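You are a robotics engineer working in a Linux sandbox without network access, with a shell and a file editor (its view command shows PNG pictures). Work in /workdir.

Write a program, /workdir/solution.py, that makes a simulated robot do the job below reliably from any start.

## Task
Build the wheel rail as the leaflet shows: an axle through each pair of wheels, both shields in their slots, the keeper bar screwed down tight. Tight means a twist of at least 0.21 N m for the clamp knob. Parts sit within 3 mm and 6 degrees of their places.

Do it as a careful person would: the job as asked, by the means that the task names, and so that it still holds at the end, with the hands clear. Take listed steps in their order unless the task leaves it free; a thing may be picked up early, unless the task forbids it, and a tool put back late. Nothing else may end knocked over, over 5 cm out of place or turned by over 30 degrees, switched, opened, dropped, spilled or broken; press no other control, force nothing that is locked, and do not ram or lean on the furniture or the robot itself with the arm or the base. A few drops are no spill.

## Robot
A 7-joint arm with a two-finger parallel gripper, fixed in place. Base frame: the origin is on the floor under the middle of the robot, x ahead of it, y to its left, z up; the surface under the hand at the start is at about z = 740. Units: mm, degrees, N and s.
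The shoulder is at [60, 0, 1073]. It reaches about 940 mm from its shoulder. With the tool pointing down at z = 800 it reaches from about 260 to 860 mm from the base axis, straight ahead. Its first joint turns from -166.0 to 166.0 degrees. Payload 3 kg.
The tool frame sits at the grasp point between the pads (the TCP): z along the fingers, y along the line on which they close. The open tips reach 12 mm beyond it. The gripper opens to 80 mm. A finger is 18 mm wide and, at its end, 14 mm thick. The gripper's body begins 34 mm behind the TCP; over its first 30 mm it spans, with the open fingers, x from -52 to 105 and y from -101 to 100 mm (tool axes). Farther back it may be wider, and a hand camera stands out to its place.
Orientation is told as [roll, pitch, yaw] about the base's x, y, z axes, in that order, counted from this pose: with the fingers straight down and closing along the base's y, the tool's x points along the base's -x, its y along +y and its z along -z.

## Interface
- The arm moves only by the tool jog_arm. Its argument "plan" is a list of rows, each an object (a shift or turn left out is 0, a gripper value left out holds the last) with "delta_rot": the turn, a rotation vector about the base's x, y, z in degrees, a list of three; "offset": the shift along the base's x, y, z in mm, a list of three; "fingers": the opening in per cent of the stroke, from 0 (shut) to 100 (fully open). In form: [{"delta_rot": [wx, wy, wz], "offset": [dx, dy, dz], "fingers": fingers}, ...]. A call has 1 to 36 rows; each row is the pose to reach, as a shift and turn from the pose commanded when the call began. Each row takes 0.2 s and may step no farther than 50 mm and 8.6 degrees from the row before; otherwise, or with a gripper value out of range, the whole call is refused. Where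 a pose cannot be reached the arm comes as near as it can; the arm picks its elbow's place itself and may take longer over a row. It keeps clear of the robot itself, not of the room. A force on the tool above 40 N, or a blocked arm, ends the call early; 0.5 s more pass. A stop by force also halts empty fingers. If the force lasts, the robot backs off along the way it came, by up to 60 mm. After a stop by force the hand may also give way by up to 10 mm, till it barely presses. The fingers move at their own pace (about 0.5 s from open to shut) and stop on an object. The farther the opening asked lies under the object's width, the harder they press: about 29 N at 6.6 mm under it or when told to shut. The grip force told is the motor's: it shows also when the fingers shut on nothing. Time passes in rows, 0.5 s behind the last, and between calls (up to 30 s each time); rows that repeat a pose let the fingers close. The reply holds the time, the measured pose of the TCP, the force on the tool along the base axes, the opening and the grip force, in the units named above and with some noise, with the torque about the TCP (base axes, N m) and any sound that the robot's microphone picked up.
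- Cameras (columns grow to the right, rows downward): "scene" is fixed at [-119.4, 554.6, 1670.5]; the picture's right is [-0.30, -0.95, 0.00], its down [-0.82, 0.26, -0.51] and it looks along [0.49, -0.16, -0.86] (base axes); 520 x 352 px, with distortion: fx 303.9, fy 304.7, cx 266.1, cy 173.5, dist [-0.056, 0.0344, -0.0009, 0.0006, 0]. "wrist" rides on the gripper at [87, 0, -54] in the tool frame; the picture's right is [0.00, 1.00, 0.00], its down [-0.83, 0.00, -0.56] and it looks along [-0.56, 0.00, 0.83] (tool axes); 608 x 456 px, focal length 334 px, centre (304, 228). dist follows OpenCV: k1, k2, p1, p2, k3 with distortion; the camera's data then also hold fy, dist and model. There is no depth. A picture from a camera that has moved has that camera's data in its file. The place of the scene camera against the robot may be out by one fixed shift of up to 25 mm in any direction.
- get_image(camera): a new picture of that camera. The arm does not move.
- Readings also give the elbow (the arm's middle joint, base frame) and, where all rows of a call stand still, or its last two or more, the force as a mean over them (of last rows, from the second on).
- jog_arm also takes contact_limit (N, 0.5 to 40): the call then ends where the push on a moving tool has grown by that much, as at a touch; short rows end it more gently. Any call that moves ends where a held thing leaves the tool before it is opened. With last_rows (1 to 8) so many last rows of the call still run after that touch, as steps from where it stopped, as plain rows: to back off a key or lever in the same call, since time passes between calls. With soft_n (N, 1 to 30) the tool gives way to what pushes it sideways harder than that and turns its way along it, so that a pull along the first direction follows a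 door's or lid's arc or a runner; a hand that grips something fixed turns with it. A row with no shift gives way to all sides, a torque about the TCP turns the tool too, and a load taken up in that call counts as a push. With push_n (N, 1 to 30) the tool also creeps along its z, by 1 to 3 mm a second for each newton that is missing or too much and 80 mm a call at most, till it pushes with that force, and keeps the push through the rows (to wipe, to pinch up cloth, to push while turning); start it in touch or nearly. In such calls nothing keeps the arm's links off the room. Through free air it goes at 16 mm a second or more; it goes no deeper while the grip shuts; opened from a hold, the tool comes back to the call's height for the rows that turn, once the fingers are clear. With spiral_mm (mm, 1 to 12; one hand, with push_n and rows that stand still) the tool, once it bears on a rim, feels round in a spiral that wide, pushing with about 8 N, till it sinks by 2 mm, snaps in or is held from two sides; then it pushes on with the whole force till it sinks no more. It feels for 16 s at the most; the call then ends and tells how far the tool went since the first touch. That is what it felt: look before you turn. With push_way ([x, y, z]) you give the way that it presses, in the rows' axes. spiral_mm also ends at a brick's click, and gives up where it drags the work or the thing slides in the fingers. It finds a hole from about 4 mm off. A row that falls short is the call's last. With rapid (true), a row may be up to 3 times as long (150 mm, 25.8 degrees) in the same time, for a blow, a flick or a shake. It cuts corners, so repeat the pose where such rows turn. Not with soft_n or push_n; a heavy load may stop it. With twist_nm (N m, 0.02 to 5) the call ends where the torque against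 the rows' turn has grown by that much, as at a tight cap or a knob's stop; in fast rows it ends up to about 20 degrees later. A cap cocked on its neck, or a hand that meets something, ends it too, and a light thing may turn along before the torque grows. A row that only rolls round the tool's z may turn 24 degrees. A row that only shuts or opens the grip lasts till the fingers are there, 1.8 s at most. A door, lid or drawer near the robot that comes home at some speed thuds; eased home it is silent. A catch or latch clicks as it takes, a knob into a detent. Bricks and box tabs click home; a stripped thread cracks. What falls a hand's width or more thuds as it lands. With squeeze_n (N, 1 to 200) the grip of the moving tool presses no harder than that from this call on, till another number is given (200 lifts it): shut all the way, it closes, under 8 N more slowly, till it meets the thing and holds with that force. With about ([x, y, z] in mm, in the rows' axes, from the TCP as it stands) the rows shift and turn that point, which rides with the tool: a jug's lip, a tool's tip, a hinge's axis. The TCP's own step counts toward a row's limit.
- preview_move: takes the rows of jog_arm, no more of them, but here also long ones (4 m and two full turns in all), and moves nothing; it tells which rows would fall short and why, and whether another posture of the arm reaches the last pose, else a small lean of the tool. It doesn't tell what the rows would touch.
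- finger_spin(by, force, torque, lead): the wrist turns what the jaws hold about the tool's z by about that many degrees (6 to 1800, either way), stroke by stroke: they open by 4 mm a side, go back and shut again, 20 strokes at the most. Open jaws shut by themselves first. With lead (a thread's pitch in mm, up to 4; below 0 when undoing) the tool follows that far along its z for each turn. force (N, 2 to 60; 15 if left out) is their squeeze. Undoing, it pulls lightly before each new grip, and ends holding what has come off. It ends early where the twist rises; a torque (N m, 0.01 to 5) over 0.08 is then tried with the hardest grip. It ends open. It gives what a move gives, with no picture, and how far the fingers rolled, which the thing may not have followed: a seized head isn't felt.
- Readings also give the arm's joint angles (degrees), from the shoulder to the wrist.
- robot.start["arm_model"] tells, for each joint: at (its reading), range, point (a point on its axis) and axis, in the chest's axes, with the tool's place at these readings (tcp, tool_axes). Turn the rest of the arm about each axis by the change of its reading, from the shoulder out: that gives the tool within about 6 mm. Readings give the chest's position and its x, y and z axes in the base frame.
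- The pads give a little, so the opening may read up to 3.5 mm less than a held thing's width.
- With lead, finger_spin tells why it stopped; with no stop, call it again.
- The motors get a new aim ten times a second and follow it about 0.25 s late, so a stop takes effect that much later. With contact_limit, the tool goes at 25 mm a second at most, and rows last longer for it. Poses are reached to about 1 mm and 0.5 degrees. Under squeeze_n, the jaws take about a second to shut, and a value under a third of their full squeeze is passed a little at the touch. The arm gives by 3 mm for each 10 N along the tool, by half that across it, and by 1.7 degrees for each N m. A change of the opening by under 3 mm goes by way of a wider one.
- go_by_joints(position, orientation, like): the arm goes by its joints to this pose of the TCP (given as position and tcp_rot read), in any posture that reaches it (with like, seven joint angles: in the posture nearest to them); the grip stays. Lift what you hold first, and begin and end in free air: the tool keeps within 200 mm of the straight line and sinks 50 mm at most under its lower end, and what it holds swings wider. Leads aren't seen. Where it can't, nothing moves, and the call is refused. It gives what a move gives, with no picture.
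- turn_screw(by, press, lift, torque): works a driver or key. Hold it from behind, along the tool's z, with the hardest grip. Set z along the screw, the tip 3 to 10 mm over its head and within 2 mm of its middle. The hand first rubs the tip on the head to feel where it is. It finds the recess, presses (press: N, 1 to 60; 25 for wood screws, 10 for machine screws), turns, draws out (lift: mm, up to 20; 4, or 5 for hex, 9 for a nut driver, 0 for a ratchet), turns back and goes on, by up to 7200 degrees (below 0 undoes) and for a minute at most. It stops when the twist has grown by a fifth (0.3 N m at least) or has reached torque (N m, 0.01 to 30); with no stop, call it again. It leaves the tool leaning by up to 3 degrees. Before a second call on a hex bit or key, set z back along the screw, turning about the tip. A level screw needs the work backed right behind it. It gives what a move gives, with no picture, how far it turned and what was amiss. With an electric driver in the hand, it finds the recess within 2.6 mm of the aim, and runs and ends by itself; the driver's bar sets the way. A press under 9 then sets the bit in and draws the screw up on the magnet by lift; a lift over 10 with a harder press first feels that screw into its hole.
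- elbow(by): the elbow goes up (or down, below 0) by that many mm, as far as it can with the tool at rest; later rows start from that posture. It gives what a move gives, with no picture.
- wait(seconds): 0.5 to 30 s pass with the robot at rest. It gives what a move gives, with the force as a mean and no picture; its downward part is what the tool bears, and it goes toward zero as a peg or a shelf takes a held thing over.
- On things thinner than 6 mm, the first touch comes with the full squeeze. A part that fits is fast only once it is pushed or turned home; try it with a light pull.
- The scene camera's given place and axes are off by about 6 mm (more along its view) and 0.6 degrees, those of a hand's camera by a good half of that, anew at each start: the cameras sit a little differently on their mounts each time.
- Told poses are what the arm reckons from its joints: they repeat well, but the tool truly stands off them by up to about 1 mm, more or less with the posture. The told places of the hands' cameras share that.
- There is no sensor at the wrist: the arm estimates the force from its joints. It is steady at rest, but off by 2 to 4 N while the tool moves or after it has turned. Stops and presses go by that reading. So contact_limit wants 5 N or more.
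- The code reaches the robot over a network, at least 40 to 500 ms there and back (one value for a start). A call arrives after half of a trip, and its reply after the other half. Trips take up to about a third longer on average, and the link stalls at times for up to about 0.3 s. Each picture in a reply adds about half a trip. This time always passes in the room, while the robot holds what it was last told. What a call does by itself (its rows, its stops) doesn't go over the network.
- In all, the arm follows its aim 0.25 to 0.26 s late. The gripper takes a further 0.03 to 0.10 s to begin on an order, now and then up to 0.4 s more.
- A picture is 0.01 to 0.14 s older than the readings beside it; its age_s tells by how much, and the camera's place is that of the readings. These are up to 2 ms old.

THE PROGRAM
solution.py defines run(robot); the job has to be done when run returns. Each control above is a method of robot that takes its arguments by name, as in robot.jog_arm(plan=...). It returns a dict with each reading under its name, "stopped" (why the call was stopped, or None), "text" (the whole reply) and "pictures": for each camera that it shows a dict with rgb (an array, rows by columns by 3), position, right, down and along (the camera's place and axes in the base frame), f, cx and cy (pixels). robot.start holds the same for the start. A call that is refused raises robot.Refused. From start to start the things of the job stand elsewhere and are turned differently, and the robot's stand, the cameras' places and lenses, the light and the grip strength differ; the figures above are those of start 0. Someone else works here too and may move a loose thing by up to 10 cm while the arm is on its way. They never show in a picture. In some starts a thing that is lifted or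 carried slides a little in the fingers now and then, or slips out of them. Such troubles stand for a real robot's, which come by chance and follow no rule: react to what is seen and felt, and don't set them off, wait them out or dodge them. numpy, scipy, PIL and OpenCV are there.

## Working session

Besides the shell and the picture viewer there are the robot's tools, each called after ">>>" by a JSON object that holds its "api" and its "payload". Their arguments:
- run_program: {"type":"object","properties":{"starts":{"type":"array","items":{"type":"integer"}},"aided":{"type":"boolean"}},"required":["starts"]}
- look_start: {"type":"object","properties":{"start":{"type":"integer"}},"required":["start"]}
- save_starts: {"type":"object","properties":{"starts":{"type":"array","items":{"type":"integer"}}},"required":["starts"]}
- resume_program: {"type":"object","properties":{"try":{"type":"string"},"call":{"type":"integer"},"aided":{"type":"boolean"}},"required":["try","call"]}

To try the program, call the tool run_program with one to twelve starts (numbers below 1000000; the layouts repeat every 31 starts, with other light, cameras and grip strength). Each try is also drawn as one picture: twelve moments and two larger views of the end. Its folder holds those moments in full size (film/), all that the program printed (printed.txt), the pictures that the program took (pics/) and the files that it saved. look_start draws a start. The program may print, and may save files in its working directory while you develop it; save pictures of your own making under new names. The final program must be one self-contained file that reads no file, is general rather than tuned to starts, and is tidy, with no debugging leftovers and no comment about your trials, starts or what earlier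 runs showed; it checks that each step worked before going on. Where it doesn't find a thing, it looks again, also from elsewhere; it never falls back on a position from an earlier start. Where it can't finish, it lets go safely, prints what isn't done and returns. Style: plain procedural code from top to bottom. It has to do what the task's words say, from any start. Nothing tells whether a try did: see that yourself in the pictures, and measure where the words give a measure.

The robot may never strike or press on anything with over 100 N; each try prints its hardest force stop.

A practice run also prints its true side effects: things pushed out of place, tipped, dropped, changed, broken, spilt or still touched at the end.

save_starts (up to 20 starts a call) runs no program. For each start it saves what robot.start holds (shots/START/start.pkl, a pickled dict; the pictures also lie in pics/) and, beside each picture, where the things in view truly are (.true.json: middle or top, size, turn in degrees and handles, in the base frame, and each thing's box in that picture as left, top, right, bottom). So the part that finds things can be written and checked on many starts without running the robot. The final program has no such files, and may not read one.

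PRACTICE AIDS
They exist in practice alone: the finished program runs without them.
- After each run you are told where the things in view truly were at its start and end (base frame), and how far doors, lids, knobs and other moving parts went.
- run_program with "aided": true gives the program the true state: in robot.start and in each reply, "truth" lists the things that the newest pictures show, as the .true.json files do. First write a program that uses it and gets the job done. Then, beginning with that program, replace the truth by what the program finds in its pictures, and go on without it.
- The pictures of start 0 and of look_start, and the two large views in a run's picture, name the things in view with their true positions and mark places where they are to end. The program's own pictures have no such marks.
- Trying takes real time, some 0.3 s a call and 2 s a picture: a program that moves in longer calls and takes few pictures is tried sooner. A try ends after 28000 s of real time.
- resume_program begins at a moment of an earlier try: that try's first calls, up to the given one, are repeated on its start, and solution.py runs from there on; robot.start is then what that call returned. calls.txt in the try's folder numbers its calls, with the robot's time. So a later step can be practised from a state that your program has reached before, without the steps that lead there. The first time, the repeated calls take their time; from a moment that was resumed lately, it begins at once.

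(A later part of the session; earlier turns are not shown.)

```bash
cd /workdir; cat src/d_find.py
```

```text
# ---------------------------------------------------------------- finding everything

# Stops from which to look over the bench: distance, bearing and sideways lean.
SURVEYS = (((450, 0, 0), (630, -32, -12), (630, -12, 0), (630, 12, 0), (630, 34, 12)),
           ((640, 55, 8), (660, 28, 0), (560, 0, 0), (660, -25, 0), (560, -42, -10), (430, -40, -8), (430, 50, 8)))
OUT_OF_SIGHT = pose(z=5000)
YAW_SPANS = {'axle board': 360, 'shield tray': 360, 'knob': 1}
RACKS = {'wheel': ('wheel tray', [pose(*slot) for slot in WHEEL_SLOTS]),
         'axle': ('axle board', [pose(*slot, yaw=90) for slot in AXLE_SLOTS]),
         'shield': ('shield tray', [pose(*slot) for slot in SHIELD_SLOTS]),
         'keeper': ('shield tray', [pose(0, y, 5.2) for y in (65, 20, -18)]),
         'knob': ('shield tray', [pose(x, 55, 5.2) for x in (-140, 0, 140)])}
LIES = pose(), pose(roll=90), pose(pitch=90)
# Changes of pose that leave most of a part's outline where it was.
LOOK_ALIKES = {'knob': [pose(yaw=20), pose(yaw=-20)], 'axle': [pose(x) for x in (3, -3, 6, -6)],
               'shield': [pose(x) for x in (6, -6, 12, -12, 18, -18, 24, -24)]}
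# How far a part may be from its seat, along the seat's axes, and yet be in it or on its way in.
PLAY = {'wheel': (4, 5, 4), 'axle': (60, 3, 3), 'shield': (3, 3, 3), 'keeper': (3, 3, 3), 'knob': (3, 3, 8)}


def begin(robot):
    THINGS.clear()
    note(robot.start)
    wrist, scene = (robot.start['pictures'][name] for name in ('wrist', 'scene'))
    eye = pose(*wrist['position'])
    eye[:3, :3] = camera_axes(wrist)
    mount = inv(TOOL['pose']) @ eye
    spot = np.add(scene['position'], np.multiply(scene['along'], (BENCH_Z - scene['position'][2]) / scene['along'][2]))
    STATE.update({'robot': robot, 'aim': TOOL['pose'], 'told mount': mount, 'mount': mount,
                  'bench': BENCH_Z, 'bench middle': pose(*spot), 'bench length': np.inf,
                  'bearing': heading(spot - SHOULDER), 'mishaps': 0})


def survey(stops):
    views = []
    for radius, bearing, lean in stops:
        tool = tool_pose(radius, STATE['bearing'] + bearing, 1100, 0, lean, 20)
        if over_bench(tool):
            travel(tool, 80)
            views.append(snap())
            views[-1]['fingers'] += bodies(held())
    return views


def marks_of(thing):
    """The thing's own marks, and some on top of each part that it bears."""
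    marks = list(SHAPES[thing['kind']]['marks'])
    for part in THINGS:
        if part['on'] is thing and not part['lost']:
            for colour, points in SHAPES[part['kind']]['marks']:
                top = points[points[:, 2] > points[:, 2].max() - 2]
                marks.append((colour, apply(part['pose'], top[::len(top) // 10 + 1]) - 3 * UP))
    return [(colour, np.c_[points[:, :2], 4 * np.round(points[:, 2] / 4)]) for colour, points in marks]


def locate(thing, views):
    """Looks for a lost thing in the views, where it was last seen and wherever its colours show."""
    kind = thing['kind']
    alike = tuple(BOARD_TOPS) if kind == 'leaflet' else ('leaflet', kind)
    yaws = STATE['bearing'] - 180 + np.arange(0, YAW_SPANS.get(kind, 180), 3)
    height = -SHAPES[kind]['low'][2]
    guesses, fits = [thing['pose']], []
    for score, place in likely_places(marks_of(thing), views, bodies(things(*alike)), STATE['bench'] + height, yaws):
        if score > 0.5:
            if kind in GRIPS:
                place[2, 3] = floor_under(place) + height
            guesses.append(place)
    thing['lost'] = False
    for thing['pose'] in guesses:
        share = fit(thing, views, level(8, 30 if kind == 'knob' else 4))
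        colour = colour_share(thing, views)
        if share > 0.3 and colour > 0.5:
            fits.append((share + colour, thing['pose']))
        log('locate', kind, share, colour, where(thing))  #DEV
    thing.update({'lost': not fits, 'least share': 0.3})
    thing['pose'] = max(fits, key=lambda result: result[0], default=(0, guesses[0]))[1]


def righted(kind, place):
    """Of the poses in which a part fills the same room, the most upright one."""
    up = place[2, :3]
    if kind == 'wheel':
        return place @ pose(pitch=heading(up[[2, 0]]))
    if kind == 'axle':
        return place @ pose(roll=-heading(up[[2, 1]]))
    return place @ pose(roll=180) if kind == 'shield' and up[2] < 0 else place


def any_way(kind, shift):
    """The spread for a part that may lie in any way: so much at each of its ends."""
    half = (SHAPES[kind]['high'] - SHAPES[kind]['low']) / 2
    return np.r_[[shift] * 3, np.degrees(shift / np.sqrt(half @ half - half ** 2)).clip(0, 15)]


def free_slots(part):
    """The slots of the part's rack that no other part takes up, the nearest first."""
    rack, slots = RACKS[part['kind']]
    others = [inv(where(the(rack))) @ where(other) for other in things(part['kind'])
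              if other is not part and known(other)]
    slots = [slot for slot in slots if all(norm((other - slot)[:3, 3]) > 25 for other in others)]
    return sorted(slots, key=lambda slot: distance_out(where(the(rack)) @ slot))


def laid_down(kind, place, lie):
    """The pose of a part that lies in that way on what is under the place, and its spread."""
    height, up = floor_under(place) - lowest_point([(SHAPES[kind], lie)]), abs(lie[2, :3])
    spread = any_way(kind, 2.5 if kind == 'axle' else 8) * np.r_[1 - up, up].clip(0.05)
    return pose(*place[:2, 3], height, heading(place[:3, 0])) @ lie, spread


def can_rest(part):
    """Whether the part, where it is taken to be, neither floats nor sticks in something."""
    body = bodies([part])
    gap = lowest_point(body) - STATE['bench']
    return gap > -3 and all_clear(body, [part], -2.5) and (gap < 4 or not all_clear(body, [part], 4))


def sits_in(part, seat, play=3.0):
    """Whether the part's ends and top are within the play of where the seat would have them."""
    size = SHAPES[part['kind']]['high'] * [part['kind'] != 'knob', 0, 1]
    points = grid(both(size[0]), 0, (0, size[2]))
    return any((abs(apply(inv(way) @ where(part), points) - points) < play).all() for way in ways_round(seat))


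def locate_fallen(part, views, seats):
    """Looks for a part that may lie in any way, or in one of the seats. Returns whether two views show it."""
    kind, last = part['kind'], where(part)
    part['lost'] = True
    guesses = [place for score, place in likely_poses(kind, views) if score > 0.35]
    if kind == 'knob':
        middles = [pose(*apply(place, (0, 0, 14))) for place in guesses[:1]]
        guesses += [middle @ pose(roll=roll) @ pose(z=-14) for middle in middles for roll in (0, 180)]
        guesses = [place @ pose(yaw=yaw) for place in guesses for yaw in (0, 20, 40)]
    starts = [(place, any_way(kind, 5)) for place in guesses + seats + [last]]
    starts += [(place, any_way(kind, 2)) for place in guesses[:2]]
    starts += [laid_down(kind, place, lie) for place, lie in product(guesses[:2], LIES[:2])]
    part.update({'lost': False, 'on': None})
    fits = []
    for part['pose'], first in starts:
        for spread in (first, (20, 0.1, 0.1, 0.01, 0.01, 0.01), 0.4 * first):
            share = fit(part, views, spread, part['pose'][:3, :3])
        part['pose'] = righted(kind, part['pose'])
        seated = any(sits_in(part, seat, PLAY[kind]) for seat in seats)
        score = share * np.sqrt(colour_share(part, views)) * (1 if seated or can_rest(part) else 0.63)
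        shown = sorted(len(visible_edges(part, view)[0]) for view in views)[-2]
        if score > 0.45 and shown > 15:
            fits.append((score, part['pose']))
        log('fallen', kind, share, colour_share(part, views), shown, seated or can_rest(part), part['pose'])  #DEV
    part.update({'pose': max(fits, key=lambda result: result[0], default=(0, last))[1], 'lost': not fits})
    return known(part)


def seek_near(part, place, seats):
    """Looks round the place for a lost part. Returns the views."""
    rack = the(RACKS[part['kind']][0])
    views = look_around(place)
    for thing in filter(known, things(*BOARD_TOPS, 'keeper')):
        if not thing['placed'] and sum(len(visible_edges(thing, view)[0]) for view in views) > 500:
            measure(thing, views, level(5, 2))
    slots = free_slots(part)
    seats = seats + [where(rack) @ slot for slot in slots]
    if len(views) > 1 and locate_fallen(part, views, seats) and norm((where(part) - place)[:2, 3]) > 60:
        views += look_around(where(part))
        locate_fallen(part, views, seats)
    for slot in slots:
        if known(part) and sits_in(part, where(rack) @ slot, (12, 3, 3)):
            along = (inv(where(rack) @ slot) @ where(part))[0, 3]
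            part.update({'on': rack, 'pose': slot @ pose(x=along), 'fallen': False})
    return views


def seek(part, seats):
    """Looks for a part that has fallen or been moved: round its last place, then all over the bench.
    Returns the views that show it."""
    kind, views, tried = part['kind'], [], []
    lose(part)
    for stops in ((), (), SURVEYS[0], (), (), SURVEYS[1], (), (), ()):
        views += survey(stops)
        for score, place in likely_poses(kind, views, tried) if views else [(1, where(part))]:
            if score > 0.25 and 200 < distance_out(place) < 920:
                tried.append(place)
                close = seek_near(part, place, seats)
                if known(part):
                    log('sought', kind, part['fallen'], where(part))  #DEV
                    return close
                views += close
                break
    raise Blocked(f'the {kind} is nowhere to be seen')


def find(needed, views=()):
    """Finds lost things that stand upright, looking from more and more places till the needed ones are known."""
    views, standing = list(views), [thing for thing in THINGS if not thing['on'] and not thing['fallen']]
    for stops in SURVEYS[bool(views):] + ((),):
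        for thing in standing:
            if thing['lost'] and views:
                locate(thing, views)
        missing = [thing['kind'] for thing in needed if not known(thing)]
        if not missing:
            return views
        for thing in standing:
            thing['lost'] |= not views
        views += survey(stops)
    raise Trouble(f'the {missing[0]} is nowhere to be seen')


def map_bench(views):
    """Notes the bench's ends, and bare spots on it: their x and y, and the room round them."""
    wood = np.uint8(plan_map(views, [uncovered(view, []) for view in views], 'wood', BENCH_Z) > 0.45)
    cells = grid(CELL_XS, CELL_YS, 0).reshape(*wood.shape, 3)
    top = cells[cv2.morphologyEx(wood, cv2.MORPH_OPEN, np.ones((9, 9))) > 0]
    middle, (length, width), yaw = cv2.minAreaRect(np.float32(top[:, :2]))
    STATE['bench middle'] = pose(*middle, yaw=yaw + 90 * (width > length))
    STATE['bench length'], STATE['wood'] = max(length, width), wood
    room = CELL * cv2.distanceTransform(wood, cv2.DIST_L2, 3)
    STATE['bare spots'] = np.dstack([cells[..., :2], room])[::7, ::7][room[::7, ::7] > 30]
    log('bench', STATE['bench middle'], STATE['bench length'], len(STATE['bare spots']))  #DEV


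def place_camera(views):
    """Measures the camera's place on the hand by the open fingers' dark pads, which stay put in all views."""
    views = [dict(view, tool=np.eye(4), fingers=[]) for view in views]
    pads, axes = {'kind': 'open pads', 'pose': np.eye(4), 'on': None}, STATE['mount'][:3, :3]
    steps = [norm(cv2.morphologyEx(view['tones'], cv2.MORPH_GRADIENT, np.ones((3, 3))), axis=2) for view in views]
    steady = np.log(np.percentile(steps, 25, axis=0) + 5)
    light = np.log(np.median([view['rgb'].mean(axis=2) for view in views], axis=0) + 8)
    shifts = grid(np.arange(-13, 13, 0.5), np.arange(-13, 13, 0.5), np.arange(-18, 18)) @ axes.T

    def mean_at(image, points):
        return np.mean([map_coordinates(image, project(views[0], shifts + point)[0].T[::-1], order=0, mode='nearest')
                        for point in points], axis=0)

    metal, rubber = (grid(8.8, np.outer(SIDES, ys).ravel(), (-5, -1, 3, 8)) for ys in ((50.3, 53), (45.5, 48.3)))
    scores = mean_at(steady, visible_edges(pads, views[0])[0][::2]) + mean_at(light, metal) - mean_at(light, rubber)
    pads['pose'] = pose(*shifts[scores.argmax()])
    log('blobs', inv(STATE['told mount']) @ inv(pads['pose']) @ STATE['mount'])  #DEV
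    for spread in (1.5, 0.8):
        share = fit(pads, views, np.array([0.5, 0.5, 1, 0.001, 0.001, 0.4]) * spread, axes)
        STATE['mount'], pads['pose'] = inv(pads['pose']) @ STATE['mount'], np.eye(4)
        log('pads', share, inv(STATE['told mount']) @ STATE['mount'])  #DEV
    if share < 0.25:
        raise Trouble('the camera does not show the fingers')


def aim_camera():
    """Measures the frame from several sides, and with it how the camera is turned on the hand."""
    frame = the('frame')
    views = [look_down_on(frame, 275)]
    fit(frame, views, level(8, 2))
    for x, y, z, yaw, pitch in ((-70, -20, 135, 25, 0), (90, -30, 120, 90, -15), (60, 0, 135, 180, 0)):
        tool = where(frame) @ pose(x, y, z, yaw, pitch) @ DOWN
        if hand_fits(tool, 80, margin=5):
            travel(tool)
            views.append(snap())
    for scale in (1, 0.4):
        share = fit(frame, views, level(3 * scale, scale, 2 * scale, 0.03),
                    mount_spread=np.array([0.2, 0.2, 0.2, 1, 1, 1]) * scale)
        log('calibrate', share, where(frame), inv(STATE['told mount']) @ STATE['mount'])  #DEV
    if share < 0.35:
        raise Trouble('the frame does not show where it was seen')
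    STATE['bench'] = where(frame)[2, 3]


def find_everything():
    for kind in ('frame', 'wheel tray', 'axle board', 'shield tray', 'leaflet', 'keeper', 'knob', 'knob'):
        add_thing(kind, OUT_OF_SIGHT)
    for kind in ('wheel', 'axle', 'shield'):
        for slot in RACKS[kind][1]:
            add_thing(kind, slot, the(RACKS[kind][0]))
    views = survey(SURVEYS[0])
    balance_colours(views)
    place_camera(views)
    map_bench(views)
    views = find(things(*BOARD_TOPS), views)
    aim_camera()
    for thing in THINGS:
        if known(thing) and not thing['on'] and thing['kind'] != 'frame':
            thing['pose'][2, 3] += STATE['bench'] - BENCH_Z
            loose = thing['kind'] in GRIPS
            share = fit(thing, views, level(8, 30 if thing['kind'] == 'knob' else 2, 7 if loose else 0.01))
            log(thing['kind'], share, where(thing))  #DEV


def look_alikes(thing):
    return [thing['pose'] @ change for change in [pose()] + LOOK_ALIKES.get(thing['kind'], [])]


def measure(thing, views, spread):
    """Measures the thing anew; where it doesn't show, it counts as lost."""
    before = where(thing)
    share = best_fit(thing, look_alikes(thing), views, spread, before[:3, :3])
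    log('measure', thing['kind'], share, colour_share(thing, views), inv(before) @ where(thing))  #DEV
    if share < thing['least share'] or colour_share(thing, views) < 0.3:
        set_place(thing, before, thing['on'])
        lose(thing)
        raise Trouble(f"the {thing['kind']} is not where it should be")
    thing['least share'] = np.clip(0.62 * share, 0.3, 0.45) if thing['kind'] in BOARD_TOPS else 0.3
```

```bash
cd /workdir; sed -n 1,430p src/e_work.py
```

```text
# ---------------------------------------------------------------- taking and setting down

LEANS = (0, 10, -10, 18, -18, 25, -25, 32, -32)
ROCKS = (0, 2, -2, 4, -4, 8, -8, 13, -13, 19, -19)
KNOB_GRIP_Z = 22
# For each part: the width between the fingers, the tool's pose on it, and how unwelcome that grip is.
# From RELAY on, the part cannot be built in with the grip, only stood up within easy reach;
# from LAY on, it can only be laid down there.
RELAY, LAY = 1000, 2000
GRIPS = {
    'wheel': [(20, pose(z=21), 0)]
    + [(55.5, pose(yaw=90, pitch=lean) @ pose(z=3), RELAY + 2 * abs(lean - 3)) for lean in LEANS + (-40, 55)]
    + [(55.5, pose(yaw=90, pitch=lean) @ pose(z=z), LAY + z) for lean in range(63, 120, 9) for z in (3, 11)],
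    'axle': [(7.3, pose(x, pitch=lean), (RELAY + abs(x)) * bool(x or lean))
             for lean in LEANS for x in (0, 14, -14)],
    'shield': [(3.5, pose(z=20), 0), (3.5, pose(z=27), 100)]
    + [(46, pose(x, roll=90) @ pose(z=z), LAY + z + abs(x)) for x in range(-132, 133, 22) for z in (3, 9)],
    'keeper': [(16, pose(z=35), 0), (16, pose(z=42), 200), (21, pose(z=30, roll=39) @ pose(z=5), RELAY)]
    + [(16, pose(x, 0, 30, roll=90) @ pose(z=z), LAY + z + abs(x)) for x in range(-75, 76, 25) for z in (3, 11)],
    'knob': [(25, pose(z=17, pitch=lean) @ pose(z=KNOB_GRIP_Z - 17), 0) for lean in LEANS]
    + [(25, pose(side * short, 0, KNOB_GRIP_Z, pitch=side * 36), short) for short in (8, 13) for side in SIDES]
    + [(25, pose(z=17, pitch=55) @ pose(z=5), RELAY), (25, pose(z=17, pitch=145) @ pose(z=5), LAY)],
}
# How the hand may swing with a grip, and how unwelcome that is: about a round part's axis, or so that
# the part rocks into line.
SWINGS = {
    'wheel': [(pose(pitch=spin), 0) for spin in (8, -8, *range(0, 360, 15))],
    'axle': [(pose(yaw=skew, roll=lean), (RELAY + abs(skew)) * bool(skew))
             for skew in (0, 25, -25, 45, -45, 62, -62) for lean in LEANS],
    'shield': [(pose(roll=rock), 10 * abs(rock)) for rock in ROCKS[:5]]
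    + [(pose(roll=flip) @ pose(z=23 - 7.4 / np.cos(np.radians(rock)), roll=rock) @ pose(z=-15.6), 200 + 2 * rock)
       for rock in (0, 12, 24, 36, 45, 52, 58, 64) for flip in (0, 180)],
    'keeper': [(pose(z=25, roll=rock) @ pose(z=-25), 10 * abs(rock)) for rock in ROCKS],
    'knob': [(pose(z=17 + abs(rock) / 9, yaw=yaw, roll=rock) @ pose(z=-17), 10 * np.hypot(yaw, rock))
             for rock in (0, 7, -7, 13, -13, 19, -19) for yaw in (0, 15, -15)],
}
PERCHES = {'shield': pose(z=28.9, roll=90), 'keeper': pose(z=30.1, roll=90) @ pose(z=-30)}


def ways_round(place, step=180):
    return [place @ pose(yaw=yaw) for yaw in range(0, 360, step)]


def lean_of(tool):
    return tilt(tool @ DOWN)


def between_pads(kind, lying, tool, depth):
    """Where across the jaws those edge points of a part lie that are between the pads, up to that depth."""
    x, y, z = apply(inv(tool) @ lying, SHAPES[kind]['edges'][:, 0]).T
    return y[(abs(x) < 9) & (z < depth)]


def best_grip(part, lying, most=np.inf):
    """The handiest grip on the part, as it lies, that the arm reaches and the hand has room for; else None."""
    kind, choices = part['kind'], []
    lying = moved(lying, UP * max(0, STATE['bench'] - lowest_point([(SHAPES[kind], lying)])))
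    ways = ways_round(lying, 60 if kind == 'knob' else 180)
    for (width, on_part, dislike), (swing, effort), way in product(GRIPS[kind], SWINGS[kind], ways):
        tool = way @ swing @ on_part @ DOWN
        if dislike < most and lean_of(tool) < 53:
            roll = wrap(heading(-tool[:3, 0]) - heading(tool[:3, 3] - SHOULDER) - 50)
            choices.append((dislike + effort + lean_of(tool) + abs(roll) / 50, width, tool, way @ swing))
    floor, margin = floor_under(lying), 1.1 if part['fallen'] else 0.3
    for cost, width, tool, place in sorted(choices, key=lambda choice: choice[0]):
        span = np.max(2 * abs(between_pads(kind, lying, tool, 12)) - 3, initial=width)
        for opening in (span + 14, span + 7) if within_reach(tool) else ():
            lift = max(0, floor + 0.8 - lowest_point(finger_bodies(tool, opening)))
            low = moved(tool, UP * lift)
            above, bite = low @ pose(z=-42 if width > 50 else -22), between_pads(kind, lying, low, 10)
            catches = not lift or lift < 10 and (bite < -width / 4).any() and (bite > width / 4).any()
            way_in = [low, above] + line(above, raised(above), 40)
            if catches and all(hand_fits(step, opening, [part], margin) for step in way_in):
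                return {'tool': low, 'above': above, 'place': place, 'width': width, 'opening': opening,
                        'on floor': lift > 0 and kind in ('axle', 'shield'),
                        'final': cost < RELAY and not (kind == 'axle' and part['fallen'])}
    return None


def plan_grip(part):
    grip = best_grip(part, where(part))
    if grip is None:
        raise Blocked(f"the hand cannot get at the {part['kind']}")
    return grip


def measure_lying(part, views):
    """Measures a part that is to be taken, and first the rack that it lies in."""
    spread = {'knob': (8, 8, 8, 1, 1, 12), 'keeper': (8, 8, 6, 2, 2, 1.5)}.get(part['kind'], level(4, 2, 0.3))
    if part['on']:
        measure(part['on'], views, level(6, 2))
    elif len(views) == 1:
        spread = level(8, spread[5], 6 * (part['kind'] == 'keeper') + 0.01)
    measure(part, views, any_way(part['kind'], 2.5) if part['fallen'] else spread)


def take(part, views):
    """Measures the part and grips it. Returns whether the grip will do to build it in."""
    kind = part['kind']
    if kind in ('shield', 'keeper', 'knob'):
        views = views + [look_down_on(part)]
        measure_lying(part, views)
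    grip = plan_grip(part)
    travel(raised(grip['above']), 80 if kind == 'axle' else grip['opening'])
    measure_lying(part, views + [snap()])
    grip = plan_grip(part)
    if norm(turn_between(STATE['aim'], grip['above'])) > 7:
        travel(raised(grip['above']))
    path = line(STATE['aim'], grip['above'], 30) + [grip['above']]
    wary = {'contact_limit': 12} if part['fallen'] else {}
    if follow(path, [grip['opening']] * len(path), **wary):
        feel(moved(grip['tool'], -UP * 3 * grip['on floor']), 9)
    if height_over(grip['tool']) > 2:
        move(raised(grip['above'], TOOL['pose'][2, 3] + 10))
        lose(part)
        raise Trouble(f'the fingers met something on the way to the {kind}')
    off = apply(inv(TOOL['pose']), grip['tool'][:3, 3])
    if grip['width'] > 40:
        set_fingers(0, squeeze_n=7)
    set_fingers(0, squeeze_n=200)
    if grip['opening'] > grip['width'] + 16:
        log('    . jammed', STATE['opening'])  #DEV
        move(moved(STATE['aim'], UP * 32), 3)
    log('gripped', kind, STATE['opening'], off, tool_numbers(grip['tool']), grip['final'])  #DEV
    if abs(STATE['opening'] - grip['width']) > 2:
        set_fingers(grip['opening'])
        lose(part)
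        raise Trouble(f'the fingers did not get the {kind}')
    part.update({'on': TOOL, 'pose': pose(off[0], 0, off[2]) @ inv(grip['tool']) @ grip['place'],
                 'width': STATE['opening'], 'fallen': False})
    if kind == 'axle':
        best_fit(part, look_alikes(part), [snap()], (2, 0.6, 0.3, 0.001, 0.3, 0.3), TOOL['pose'][:3, :3])
        log('axle at', part['pose'])  #DEV
    move(moved(STATE['aim'], UP * 20), 10)
    return grip['final']


def holding(part, place):
    """The tool's pose with which the held part is at that place."""
    return place @ inv(part['pose'])


def best_way_round(part, place, roll):
    """Of the two equal poses at a place, the one that suits the wrist best; None if there is no room."""
    if not all_clear([(SHAPES[part['kind']], place)], [thing for thing in THINGS if not thing['fallen']], 0):
        return None
    places = [p for p in ways_round(place) if hand_fits(moved(holding(part, p), UP * 4), part['width'] + 5)]
    return min(places, key=lambda p: abs(tool_numbers(holding(part, p))[3] - roll), default=None)


def measure_held(part, view):
    """Measures how the part sits in the fingers, where it may have slid."""
    spread = {'wheel': (4, 0.5, 3, 0.3, 3, 0.3) if part['width'] > 50 else (6, 0.5, 4, 0.3, 0.001, 0.3),
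              'axle': (0.1, 0.5, 1.5, 0.001, 2, 0.3), 'keeper': (0.01, 0.5, 3, 0.1, 3, 0.2),
              'shield': (0.01, 0.5, 2, 0.1, 6, 0.2), 'knob': (0.05, 0.3, 2, 0.1, 0.1, 0.5)}[part['kind']]
    axes = where(part if part['kind'] == 'knob' else TOOL)[:3, :3]
    gripped = part['pose']
    slid = [moved(gripped, -slide * TOOL['pose'][2, :3]) for slide in (0, 3, 6, 9, 12)]
    share = best_fit(part, slid, [view], spread, axes)
    log('held', part['kind'], share, (part['pose'] - gripped)[:3, 3], turn_between(gripped, part['pose']))  #DEV
    if share < 0.25:
        part['pose'] = gripped
    return share >= 0.25


def bring_over(part, support, seat, roll=90):
    """Carries the part over a seat, measures it and the support, and returns the tool's goal."""
    place = best_way_round(part, where(support) @ seat, roll)
    if place is None:
        raise Trouble(f"the hand has no room to put the {part['kind']} in")
    seat = inv(where(support)) @ place
    travel(raised(holding(part, place)))
    view = snap()
    if part['kind'] != 'shield' and not measure_held(part, view) and support is the('frame'):
        raise Trouble(f"the {part['kind']} sits askew in the fingers")
    measure(support, [view], level(5, 2))
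    return holding(part, where(support) @ seat)


def height_over(goal):
    return (TOOL['pose'] - goal)[2, 3]


def feel_for_rim(goal, rim):
    """Rests the held shield beside its slots, which levels it in the fingers, and returns the
    height over the goal at which it does rest there."""
    beside = goal @ pose(y=5 * np.sign((goal - where(the('frame')))[:3, 3] @ goal[:3, 1]))
    move(moved(beside, UP * (rim + 14)))
    if feel(moved(beside, UP * (rim - 12)), step=2):
        raise Trouble('the shield does not meet the posts')
    log('rim', height_over(goal) - rim)  #DEV
    rim = height_over(goal)
    move(moved(beside, UP * (rim + 3)))
    return rim


def lower_into(goal, rim, depth, stirs=(0, 1.2, 2, 3)):
    """Lowers the held part to the tool's goal, through an opening whose rim it meets so far above that.
    Before each try it circles by that try's stir, under a light push. Returns whether it got in so deep."""
    move(moved(goal, UP * (rim + 3)))
    log('entry', inv(goal) @ TOOL['pose'])  #DEV
    for radius in stirs:
        if radius:
            top = min(height_over(goal) + 1.5, rim)
            follow([moved(goal, radius * min(1, 0.4 + 1.3 * t, 6 - 6 * t) * turn(UP * 1800 * t)[:, 0]
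                          + UP * (top - 3.8 * t)) for t in np.linspace(0, 1, 31)], contact_limit=14)
        feel(moved(goal, -UP), step=2 if rim < 25 else 3)
        log('lowered', radius, height_over(goal))  #DEV
        if height_over(goal) < max(rim - depth, 1.5):
            return True
    return False


def let_go(part, on, room=5):
    set_place(part, where(part), on)
    follow([raised(STATE['aim'], TOOL['pose'][2, 3])] * 3, [None, None, part['width'] + room])


def set_in_rack(part):
    """Puts the held part into the nearest free slot of its rack. Returns whether one took it."""
    kind, roll = part['kind'], tool_numbers(TOOL['pose'])[3]
    rack = the(RACKS[kind][0])
    places = [(slot, best_way_round(part, where(rack) @ slot, roll)) for slot in free_slots(part)]
    for slot in [slot for slot, place in places if place is not None and lean_of(holding(part, place)) < 42][:2]:
        goal = bring_over(part, rack, slot, roll)
        rim = feel_for_rim(goal, 16) if kind == 'shield' else 9 if kind == 'wheel' else 5
        for aside in np.outer((0, 0.9, -0.9, 1.8, -1.8, 0.4, -0.4), (where(rack) @ slot)[:3, 1]):
            if lower_into(moved(goal, aside), rim, {'wheel': 6, 'shield': 12}.get(kind, 2), [0]):
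                let_go(part, rack, 10)
                part['pose'] = slot
                return True
    return False


def resting_places(part):
    """Free places for the held part: standing or lying on the bench. A long part lies across the rails
    of the axle board instead, where the hand has room to take it from aside."""
    kind, board, bare = part['kind'], the('axle board'), STATE['bare spots']
    shape, lies = SHAPES[kind], LIES
    if kind in PERCHES:
        lies = lies[:1]
        for x, y, yaw in product((0, 44, -44), (0, 20, -20), both(90)):
            place = where(board) @ pose(x, y, yaw=yaw) @ PERCHES[kind]
            if all_clear([(shape, place)], [part, board], 5):
                yield place
    spots = [pose(x, y) for x, y, _ in bare[np.argsort(
        norm(bare[:, :2] - TOOL['pose'][:2, 3], axis=1) / 20 - bare[:, 2].clip(0, 90))]]
    spots = [spot for spot in spots if 380 < distance_out(spot) < 780 and over_bench(spot @ DOWN, 70)]
    for lie, spot, yaw in product(lies, spots[:80], range(0, 360, 20)):
        place = spot @ pose(z=STATE['bench'] - lowest_point([(shape, lie)]), yaw=yaw) @ lie
        ends = apply(place, grid(np.linspace(-1, 1, 7) * shape['high'][0], 0, 0))
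        room = (bare[:, 2] - norm(ends[:, None, :2] - bare[:, :2], axis=2)).max(axis=1).min()
        lean = min(lean_of(holding(part, way)) for way in ways_round(place))
        if room > 20 and lean < 60 and all_clear([(shape, place)], [part], 25):
            yield place


def set_aside(part):
    """Sets the held part where it can be had with a better grip. Returns whether there was such a place."""
    for place in resting_places(part):
        place = best_way_round(part, place, tool_numbers(TOOL['pose'])[3])
        if place is not None and best_grip(part, place, LAY):
            break
    else:
        return False
    travel(raised(holding(part, place)))
    measure_held(part, snap())
    goal = holding(part, place)
    move(moved(goal, UP * 30))
    for force in (8, 12):
        if height_over(goal) > 1.5:
            feel(moved(goal, -UP * 4), force, 3)
            log('bench', force, height_over(goal))  #DEV
    let_go(part, None, 10)
    lose(part)
    return True


def set_down(part):
    if not (set_in_rack(part) or set_aside(part)):
        raise Trouble(f"there is no place to set the {part['kind']} down")


def plan_drag(part):
    """Where to press on the part, and the shift after which it can be gripped, as it lies now or laid flat."""
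    kind, lying, shape = part['kind'], where(part), SHAPES[part['kind']]
    points = apply(lying, shape['edges'][:, 0])
    top = pose(*points.mean(axis=0)[:2], points[:, 2].max() + 13, heading(lying[:3, 0]))
    presses = [top @ pose(x * shape['high'][0], y, yaw=yaw) @ DOWN
               for x, y, yaw in product((0, 0.5, -0.5), (0, 7, -7), range(0, 360, 30))]
    presses = [tool for tool in presses if hand_fits(moved(tool, -UP * 2), 0, [part])]
    flat = pose(roll=90 * round(heading(lying[2, 2:0:-1]) / 90))
    for margin, distance, way in product((-0.5, -2.5), (20, 45, 80, 115, 150), ways_round(where(the('frame')), 15)):
        shifts = np.linspace(0, 1, distance // 15 + 3)[1:, None] * distance * way[:3, 0]
        places = [moved(lying, shift) for shift in shifts]
        if presses and all_clear([(shape, place) for place in places], [part], margin):
            if all(best_grip(part, laid_down(kind, p, flat)[0]) or best_grip(part, p) for p in places[-2:]):
                for tool in presses:
                    if all(hand_fits(moved(tool, shift - UP * 2), 0, [part]) for shift in shifts):
                        return tool, shifts[-1]
    raise Blocked(f'the hand cannot get at the {kind}')


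def drag_free(part):
    """Drags a part that is hemmed in out into the open, under the shut fingers."""
    tool, shift = plan_drag(part)
    log('dragging', tool, shift)  #DEV
    approach(moved(tool, UP * 3), 0)
    lose(part)
    if not feel(moved(tool, -UP * 25), step=2):
        move(moved(STATE['aim'], -UP * 3))
        feel(moved(STATE['aim'], shift), 20)


# ---------------------------------------------------------------- wheels, shields and keeper

def leave_in_frame(part, room=5):
    part['placed'] = True
    let_go(part, the('frame'), room)


def put_wheel(wheel, seat):
    if not lower_into(bring_over(wheel, the('frame'), seat @ pose(z=1.5)), 33, 24):
        raise Trouble('the wheel does not go into its cradle')
    leave_in_frame(wheel)


def put_shield(shield, seat):
    """The ribs stop the fingers, so the shield slides the last bit by itself."""
    goal = bring_over(shield, the('frame'), seat @ pose(z=8.5))
    if not lower_into(goal, feel_for_rim(goal, 19.9), 17, (1.8, 1.2, 2, 3)):
        raise Trouble('the shield does not go into its slots')
    leave_in_frame(shield)


def put_keeper(keeper, seat):
    """The wheels stop the fingers, so the keeper slides the last bit by itself."""
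    if not lower_into(bring_over(keeper, the('frame'), seat @ pose(z=8)), 7.3, 4, (1.5, 1.2, 2, 3)):
        raise Trouble('the keeper does not go over the studs')
    leave_in_frame(keeper, 3.5)


def check_seated(part, seat):
    """Looks whether the part sits in its seat; if not, it is to be taken again."""
    kind = part['kind']
    if kind == 'wheel' and norm((STATE['aim'] - where(part))[:2, 3]) < 10:
        move(raised(STATE['aim']))
        view = snap()
    else:
        view = look_down_on(the('frame'), 275)
    part['pose'] = seat
    measure(the('frame'), [view], level(5, 2))
    measure(part, [view], level(4, 2, 4) if kind == 'wheel' else (2, 2, 4, 0.5, 1, 0.5))
    if not sits_in(part, where(the('frame')) @ seat, PLAY[kind]):
        lose(part)
        raise Trouble(f'the {kind} is not in its seat')
    part['pose'] = seat


# ---------------------------------------------------------------- axles

NUDGES = ((0, 0), (0, -1), (1.2, 0), (-1.2, 0), (0, 1), (2.4, -0.5), (-2.4, -0.5), (0, -2), (0, 2))
RIB_STOP = 50
AXLE_SEATS = [pose(x, 0, 44.4, yaw=-90) for x in STATIONS]


def plan_axle(axle, seat):
    """Where the axle starts, in the frame's axes: from either side, its tail lifted if need be."""
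    frame = where(the('frame'))
    for lift, home in product((0, 3, 5), ways_round(seat)):
        start = home @ pose(x=34, pitch=-lift) @ pose(x=46)
        place = best_way_round(axle, frame @ start, 0)
        if place is not None and all_clear([(SHAPES['axle'], place)], things('frame', 'wheel', 'axle'), 1):
            return inv(frame) @ place, lift
    raise Trouble('there is no room beside the frame to push the axle in')


def axle_home(axle, seat):
    """The axle's seat, with its x towards the side that the axle comes from."""
    return max(ways_round(where(the('frame')) @ seat), key=lambda home: (inv(home) @ where(axle))[0, 3])


def slide_axle(axle, home, lift=0):
    """Slides the held axle in till the fingers are at the rib, shifting it a little where it catches.
    Returns whether it went in."""
    start = STATE['aim']
    flat = moved(start, 0, home[:3, 1] * lift)
    on_axle = apply(flat, axle['pose'][:3, 3] * [0, 1, 1])
    end = moved(flat, apply(home, (RIB_STOP, 0, 0)) - on_axle)
    for aside, up in NUDGES:
        nudge = home[:3, 1] * aside + UP * up
        if lift:
            feel(moved(start, nudge - home[:3, 0] * 12), 12)
        feel(moved(end, nudge), 12)
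        short = (TOOL['pose'] - end)[:3, 3] @ home[:3, 0]
        log('axle in', aside, up, short)  #DEV
        if short < 3:
            return True
        move(start if lift else moved(end, home[:3, 0] * (short + 5)), 5)
    return False


def put_axle(axle, seat):
    gripped, (start, lift) = axle['pose'], plan_axle(axle, seat)
    goal = bring_over(axle, the('frame'), start, 0)
    if not sits_in(axle, TOOL['pose'] @ gripped, 2):
        raise Trouble('the axle has slid in the fingers')
    move(moved(goal, UP * 13))
    feel(goal)
    if not slide_axle(axle, axle_home(axle, seat), lift):
        move(goal, 5)
        raise Trouble('the axle does not go into the first wheel')
    leave_in_frame(axle, 8)


def push_axle_home(axle, seat):
    """Takes the axle by its tail to lead it through the second wheel, then pushes on its end."""
    home = axle_home(axle, seat)
    facing = min((way @ DOWN for way in ways_round(home)), key=lambda tool: (
        not hand_fits(moved(tool, home[:3, 0] * 75), 15, [axle]), norm(turn_between(STATE['aim'], tool))))

    def at(distance, up=0):
        return moved(facing, home[:3, 0] * distance + UP * up)

    def out(place):
        return (inv(home) @ place)[0, 3]

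    tail = out(where(axle)) + 46
    approach(at(max(tail - 14, RIB_STOP)), 15)
```

```bash
cd /workdir; sed -n '431,$p' src/e_work.py; cat src/z_dev.py
```

```text
    if tail > 70:
        set_fingers(0)
        if abs(STATE['opening'] - axle['width']) > 2:
            lose(axle)
            raise Trouble("the fingers did not get the axle's tail")
        axle['on'], axle['pose'] = TOOL, inv(at(tail - 14)) @ home @ pose(x=tail - 46)
        if not slide_axle(axle, home):
            axle['placed'] = False
            move(at(113), 5)
            raise Trouble('the axle does not go into the second wheel')
        let_go(axle, the('frame'), 8)
    move(at(out(where(axle)) + 60))
    set_fingers(0)
    feel(at(54.8, 2), 15)
    short = out(TOOL['pose']) - 54.8
    log('axle home', short)  #DEV
    set_place(axle, home @ pose(x=short), the('frame'))
    move(at(59 + short, 2))
    if short > 1.5:
        raise Trouble('the axle does not go home')


def check_axles(side):
    """Pushes home any axle that a knock has shifted out to that side, into the way of the shield."""
    view = look_down_on(the('frame'), 275)
    measure(the('frame'), [view], level(5, 2))
    for axle in things('axle'):
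        seat = min(AXLE_SEATS, key=lambda seat: norm((seat - axle['pose'])[:3, 3]))
        best_fit(axle, [pose(y=side * out) @ seat for out in range(0, 21, 4)], [view],
                 (3, 0.5, 0.5, 0.01, 0.01, 0.01), where(axle)[:3, :3])
        log('axle check', inv(seat) @ axle['pose'])  #DEV
        if side * axle['pose'][1, 3] > 1.5:
            push_axle_home(axle, seat)


# ---------------------------------------------------------------- knobs

THREAD_PITCH = 1.0
THREAD_LENGTH = 6.1


def put_knob(knob, seat):
    goal = bring_over(knob, the('frame'), seat @ pose(z=THREAD_LENGTH, yaw=30), 120)
    if not lower_into(moved(goal, -UP * THREAD_LENGTH), 5.2 + THREAD_LENGTH, 2.7):
        raise Trouble('the knob does not go onto its stud')
    place = STATE['aim'] @ knob['pose']
    stroke = [holding(knob, place @ pose(yaw=-angle)) for angle in np.linspace(7.5, 60, 8)]
    knob['strokes'] = 0
    if all(hand_fits(moved(tool, UP * 4), knob['width']) for tool in stroke):
        follow(stroke)
        knob['strokes'] = 1
    log('first stroke', knob['strokes'])  #DEV
    leave_in_frame(knob, 12)


def tighten_knob(knob, seat):
    """Turns the knob home in sixths of a turn, as wider strokes would meet the keeper's leg.
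    It is tight when it stands against the full grip, so that its lobes force the jaws apart."""
    tools = [place @ DOWN for place in ways_round(where(the('frame')) @ seat @ pose(z=KNOB_GRIP_Z, yaw=30))]
    start = min(tools, key=lambda tool: abs(tool_numbers(tool)[3] - 120))

    def at(*angles):
        gap = max(0, THREAD_LENGTH - THREAD_PITCH * knob['strokes'] / 6)
        return [moved(start, UP * gap, -UP * angle) for angle in angles]

    new_grip, openings = (60, 60, 40, 20, 0, 0, 0), [None] + [37] * 5 + [0]
    approach(at(60)[0], 37)
    if 'FAST' in globals(): return  #DEV
    while knob['strokes'] + 3 <= 6 * (THREAD_LENGTH - 0.8) / THREAD_PITCH:
        knob['strokes'] += 3
        follow(3 * at(*new_grip, 20, 40, 60), 3 * (openings + [0] * 3))
        log('spun', knob['strokes'], STATE['opening'])  #DEV
        if abs(STATE['opening'] - knob['width']) > 1.2:
            break
    tight = False
    while not tight and knob['strokes'] < 70 and STATE['opening'] > 20:
        knob['strokes'] += 1
        follow(at(*new_grip), openings)
        for angle in (20, 40, 60):
            before = STATE['opening']
            follow(at(angle - 13, angle - 6, angle))
            log('turned', knob['strokes'], angle, STATE['opening'], STATE['reply']['torque'][2])  #DEV
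            tight = STATE['opening'] > max(before + 0.4, knob['width'] + 1.2)
            if tight:
                break
    let_go(knob, the('frame'), 12)
    log('released', STATE['reply']['torque'][2])  #DEV
    knob['pose'] = seat
    view = look_down_on(knob, 200)
    measure(the('frame'), [view], level(5, 2))
    measure(knob, [view], level(1.5, 12, 7))
    if not tight:
        knob.update({'strokes': 40, 'placed': (knob['pose'] - seat)[2, 3] < THREAD_LENGTH - 1})
        raise Trouble('the knob does not get tight')


# ---------------------------------------------------------------- the job

STEPS = ([('wheel', pose(x, y, 43.3), put_wheel, check_seated) for x in STATIONS for y in (19.8, -19.8)]
         + [('axle', seat, put_axle, push_axle_home) for seat in AXLE_SEATS]
         + [('shield', pose(0, y, 35), put_shield, check_seated) for y in (50.55, -50.55)]
         + [('keeper', pose(z=28.7), put_keeper, check_seated)]
         + [('knob', pose(x, 0, 33.2), put_knob, tighten_knob) for x in both(STUD_X)])


def do_step(robot, kind, seat, put, finish):
    """Builds one part in, going on after any trouble from the state that it left. Returns whether it is in."""
    frame, rack = the('frame'), the(RACKS[kind][0])
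    first = where(frame)[:3, 3] if kind == 'shield' else SHOULDER
    parts = 2 * sorted((thing for thing in things(kind) if not thing['placed']),
                       key=lambda thing: (not known(thing), norm(where(thing)[:3, 3] - first)))
    for attempt in range(12):
        part = parts[0]
        try:
            find([frame, rack])
            if held() and (kind in ('axle', 'shield') or attempt % 2 == 0):
                set_down(part)
                if kind == 'shield':
                    check_axles(np.sign(seat[1, 3]))
            views = seek(part, [where(frame) @ seat]) if part['lost'] or part['fallen'] else []
            if views and sits_in(part, where(frame) @ seat, PLAY[kind]):
                set_place(part, where(part), frame)
                part.update({'placed': True, 'fallen': False})
            if part['fallen'] and not best_grip(part, where(part)):
                drag_free(part)
                continue
            if not part['placed']:
                if not held() and not take(part, views):
                    set_down(part)
                    continue
                put(part, seat)
            finish(part, seat)
            return True
        except (Trouble, robot.Refused) as trouble:
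            print(f'Trouble: {trouble}.')
            log('TROUBLE', trouble, TOOL['pose'], STATE['opening']); snap()  #DEV
            if isinstance(trouble, Blocked) and not held() and not part['placed']:
                parts.remove(part)
            if not parts or STATE['mishaps'] > 5:
                break
    return False


def clear_hand(robot):
    """Sets down what the hand may hold, and lifts it clear of the work."""
    for part in held():
        try:
            set_down(part)
        except (Trouble, robot.Refused):
            set_place(part, where(part), None)
            feel(moved(STATE['aim'], UP * (STATE['bench'] - STATE['aim'][2, 3])))
            set_fingers(part['width'] + 10)
    move(raised(STATE['aim'], 960))


def run(robot):
    done = 0
    try:
        if 'RESUME' in globals(): done = resume(robot)  #DEV
        begin(robot)
        find_everything()
        while done < len(STEPS) and do_step(robot, *STEPS[done]):
            done += 1
            log('==== DONE', done, STEPS[done - 1][0])  #DEV
        clear_hand(robot)
    except (Trouble, robot.Refused) as trouble:
        print(f'Trouble: {trouble}.')
    missing = [step[0] for step in STEPS[done:]]
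    print('Not built in: ' + ', '.join(missing) if missing else 'The wheel rail is built.')

import pickle as _pk, time as _tm
_N = [0]
def _f(a):
    if isinstance(a, np.ndarray):
        if a.shape == (4, 4): a = np.r_[a[:3, 3], Rotation.from_matrix(a[:3, :3]).as_euler('xyz', degrees=True)]
        return '[' + ' '.join('%.2f' % x if abs(x) < 10 else '%.1f' % x for x in a) + ']'
    return '%.2f' % a if isinstance(a, (float, np.floating)) else str(a)
def log(*a):
    s = '%.0f ' % STATE['reply']['clock'] + ' '.join(map(_f, a))
    open('log.txt', 'a').write(s + '\n')
def trace(n, options, miss, miss_turn):
    r = STATE['reply']
    extra = [l for l in r['text'].split('\n') if l.split(':')[0] not in ('clock','position','tcp_rot','ft_force','torque','opening','grip_force','joint angles','elbow','chest position','chest axes',"joints allow a turn about the tool's z of") and 'mean f' not in l]
    log('    .', n, options or '', TOOL['pose'][:3, 3], miss, miss_turn, r['ft_force'], r['torque'][2], r['opening'], r['grip_force'], [int(q) for q in r['joint angles']], extra or '')
def keep(tool):
    _N[0] += 1
    log('  pic', _N[0])
    _pk.dump({'tool': tool, 'opening': STATE['opening'], 'state': {k: v for k, v in STATE.items() if k not in ('robot', 'reply', 'views')}, 'things': THINGS, 'TOOL': TOOL}, open('v%03d.pkl' % _N[0], 'wb'))
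def resume(robot):
    import base64
    d = _pk.loads(base64.b64decode(RESUME))
    STATE.update(d['state']); THINGS[:] = d['things']; STATE['robot'] = robot
    for t in THINGS:
        if t['on'] and t['on']['id'] == -1: t['on'] = TOOL
    if isinstance(STATE.get('bare spots'),list): STATE['bare spots']=np.array([[*p[:2,3],r] for r,p in STATE['bare spots']])
    note(robot.jog_arm(plan=[{}]))
    for t in THINGS: t.setdefault('placed', t.get('done', False)); t.setdefault('least share', 0.3)
    globals().update(begin=lambda r: 0, find_everything=lambda: 0)
    return globals().get('DONE', sum(t['placed'] for t in THINGS))
```

```bash
cd /workdir; ls runs | tail -8; for r in runs/034*; do echo $r; tail -2 $r/printed.txt; done; cat dev/rec.sh; cat dev/inject.py; cat dev/ed.py
```

```text
032_start8
033_start8
034_start1
034_start15
034_start20
034_start3
034_start7
034_start9
runs/034_start1
Trouble: the keeper has slipped out of the fingers.
Trouble: the knob has slipped out of the fingers.
runs/034_start15
Trouble: the fingers did not get the knob.
Trouble: the knob has slipped out of the fingers.
runs/034_start20
Trouble: the axle is nowhere to be seen.
FAILED 11
runs/034_start3
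Trouble: a move fell short (stopped in row 1: the force on the tool passed its limit at 40 N (the readings are from after the stop); the commanded pose is now the measured one).
FAILED 10
runs/034_start7
Trouble: the hand cannot get at the keeper.
FAILED 14
runs/034_start9
Trouble: there is no place to set the axle down.
FAILED 11
for r in runs/$1_*; do echo $r; grep "INJ\|sought\|TROUBLE\|====\|gripped\|dragging" $r/log.txt | awk '{ if ($2=="INJECTED") {printf "\n  %s I%s:", $1,$3; on=1} else if (!on) next; else if ($2=="sought") printf " %s(%s z%s r%s p%s)", $3, substr($4,1,1), $7, $8, $9; else if ($2=="TROUBLE") { if ($6!="slipped" || seen) printf " !%s-%s-%s-%s", $4,$5,$6,$7; seen=1 } else if ($2=="gripped") printf " g%s%s", $4, substr($NF,1,1); else if ($2=="dragging") printf " DRAG"; else {printf " %s", $3; on=0; seen=0}}' | cut -c1-${2:-330}; echo; done

FAST = 1
_real_step = do_step
class _Dropper:
    def __init__(s, robot): s.r = robot; s.armed = None
    def __getattr__(s, n): return getattr(s.r, n)
    def jog_arm(s, plan, **o):
        if s.armed is not None and held() and len(plan) > 5 and not o:
            k = min(s.armed, len(plan) - 3); s.armed = None; w = held()[0]['width']
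            rows = [dict(r, fingers=0 if i <= k else (w + 6) / .8) for i, r in enumerate(plan[:k + 3])]
            s.r.jog_arm(plan=rows); s.r.wait(seconds=0.5)
            rep = s.r.jog_arm(plan=[{'fingers': 0}] * 2)
            log('INJECTED', k)
            return dict(rep, stopped='left the tool')
        return s.r.jog_arm(plan=plan, **o)
def run(robot):
    robot = _Dropper(robot)
    if 'RESUME' in globals(): resume(robot)
    begin(robot); find_everything()
    rng = np.random.default_rng(int(STATE['reply']['position'][0] * 10) + SEED)
    for i in WHICH:
        robot.armed = int(rng.choice(ROWS)) if i in DROP else None
        ok = do_step(robot, *STEPS[i])
        log('==== DONE' if ok else '==== FAILED', i, STEPS[i][0])
        if not ok: print('FAILED', i); break
    clear_hand(robot)
def sub(*pairs):
    import glob
    for a,b in zip(pairs[::2],pairs[1::2]):
        key=a[0] if isinstance(a,tuple) else a
        hits=[f for f in sorted(glob.glob('/workdir/src/*.py')) for _ in range(open(f).read().count(key))]
        if len(hits)!=1: print('!! SKIPPED',len(hits),key[:70]);continue
        s=open(hits[0]).read()
        if isinstance(a,tuple):
            i=s.index(a[0]);j=s.index(a[1],i+1) if a[1] else len(s);s=s[:i]+b+s[j:]
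        else: s=s.replace(a,b)
        open(hits[0],'w').write(s)
```

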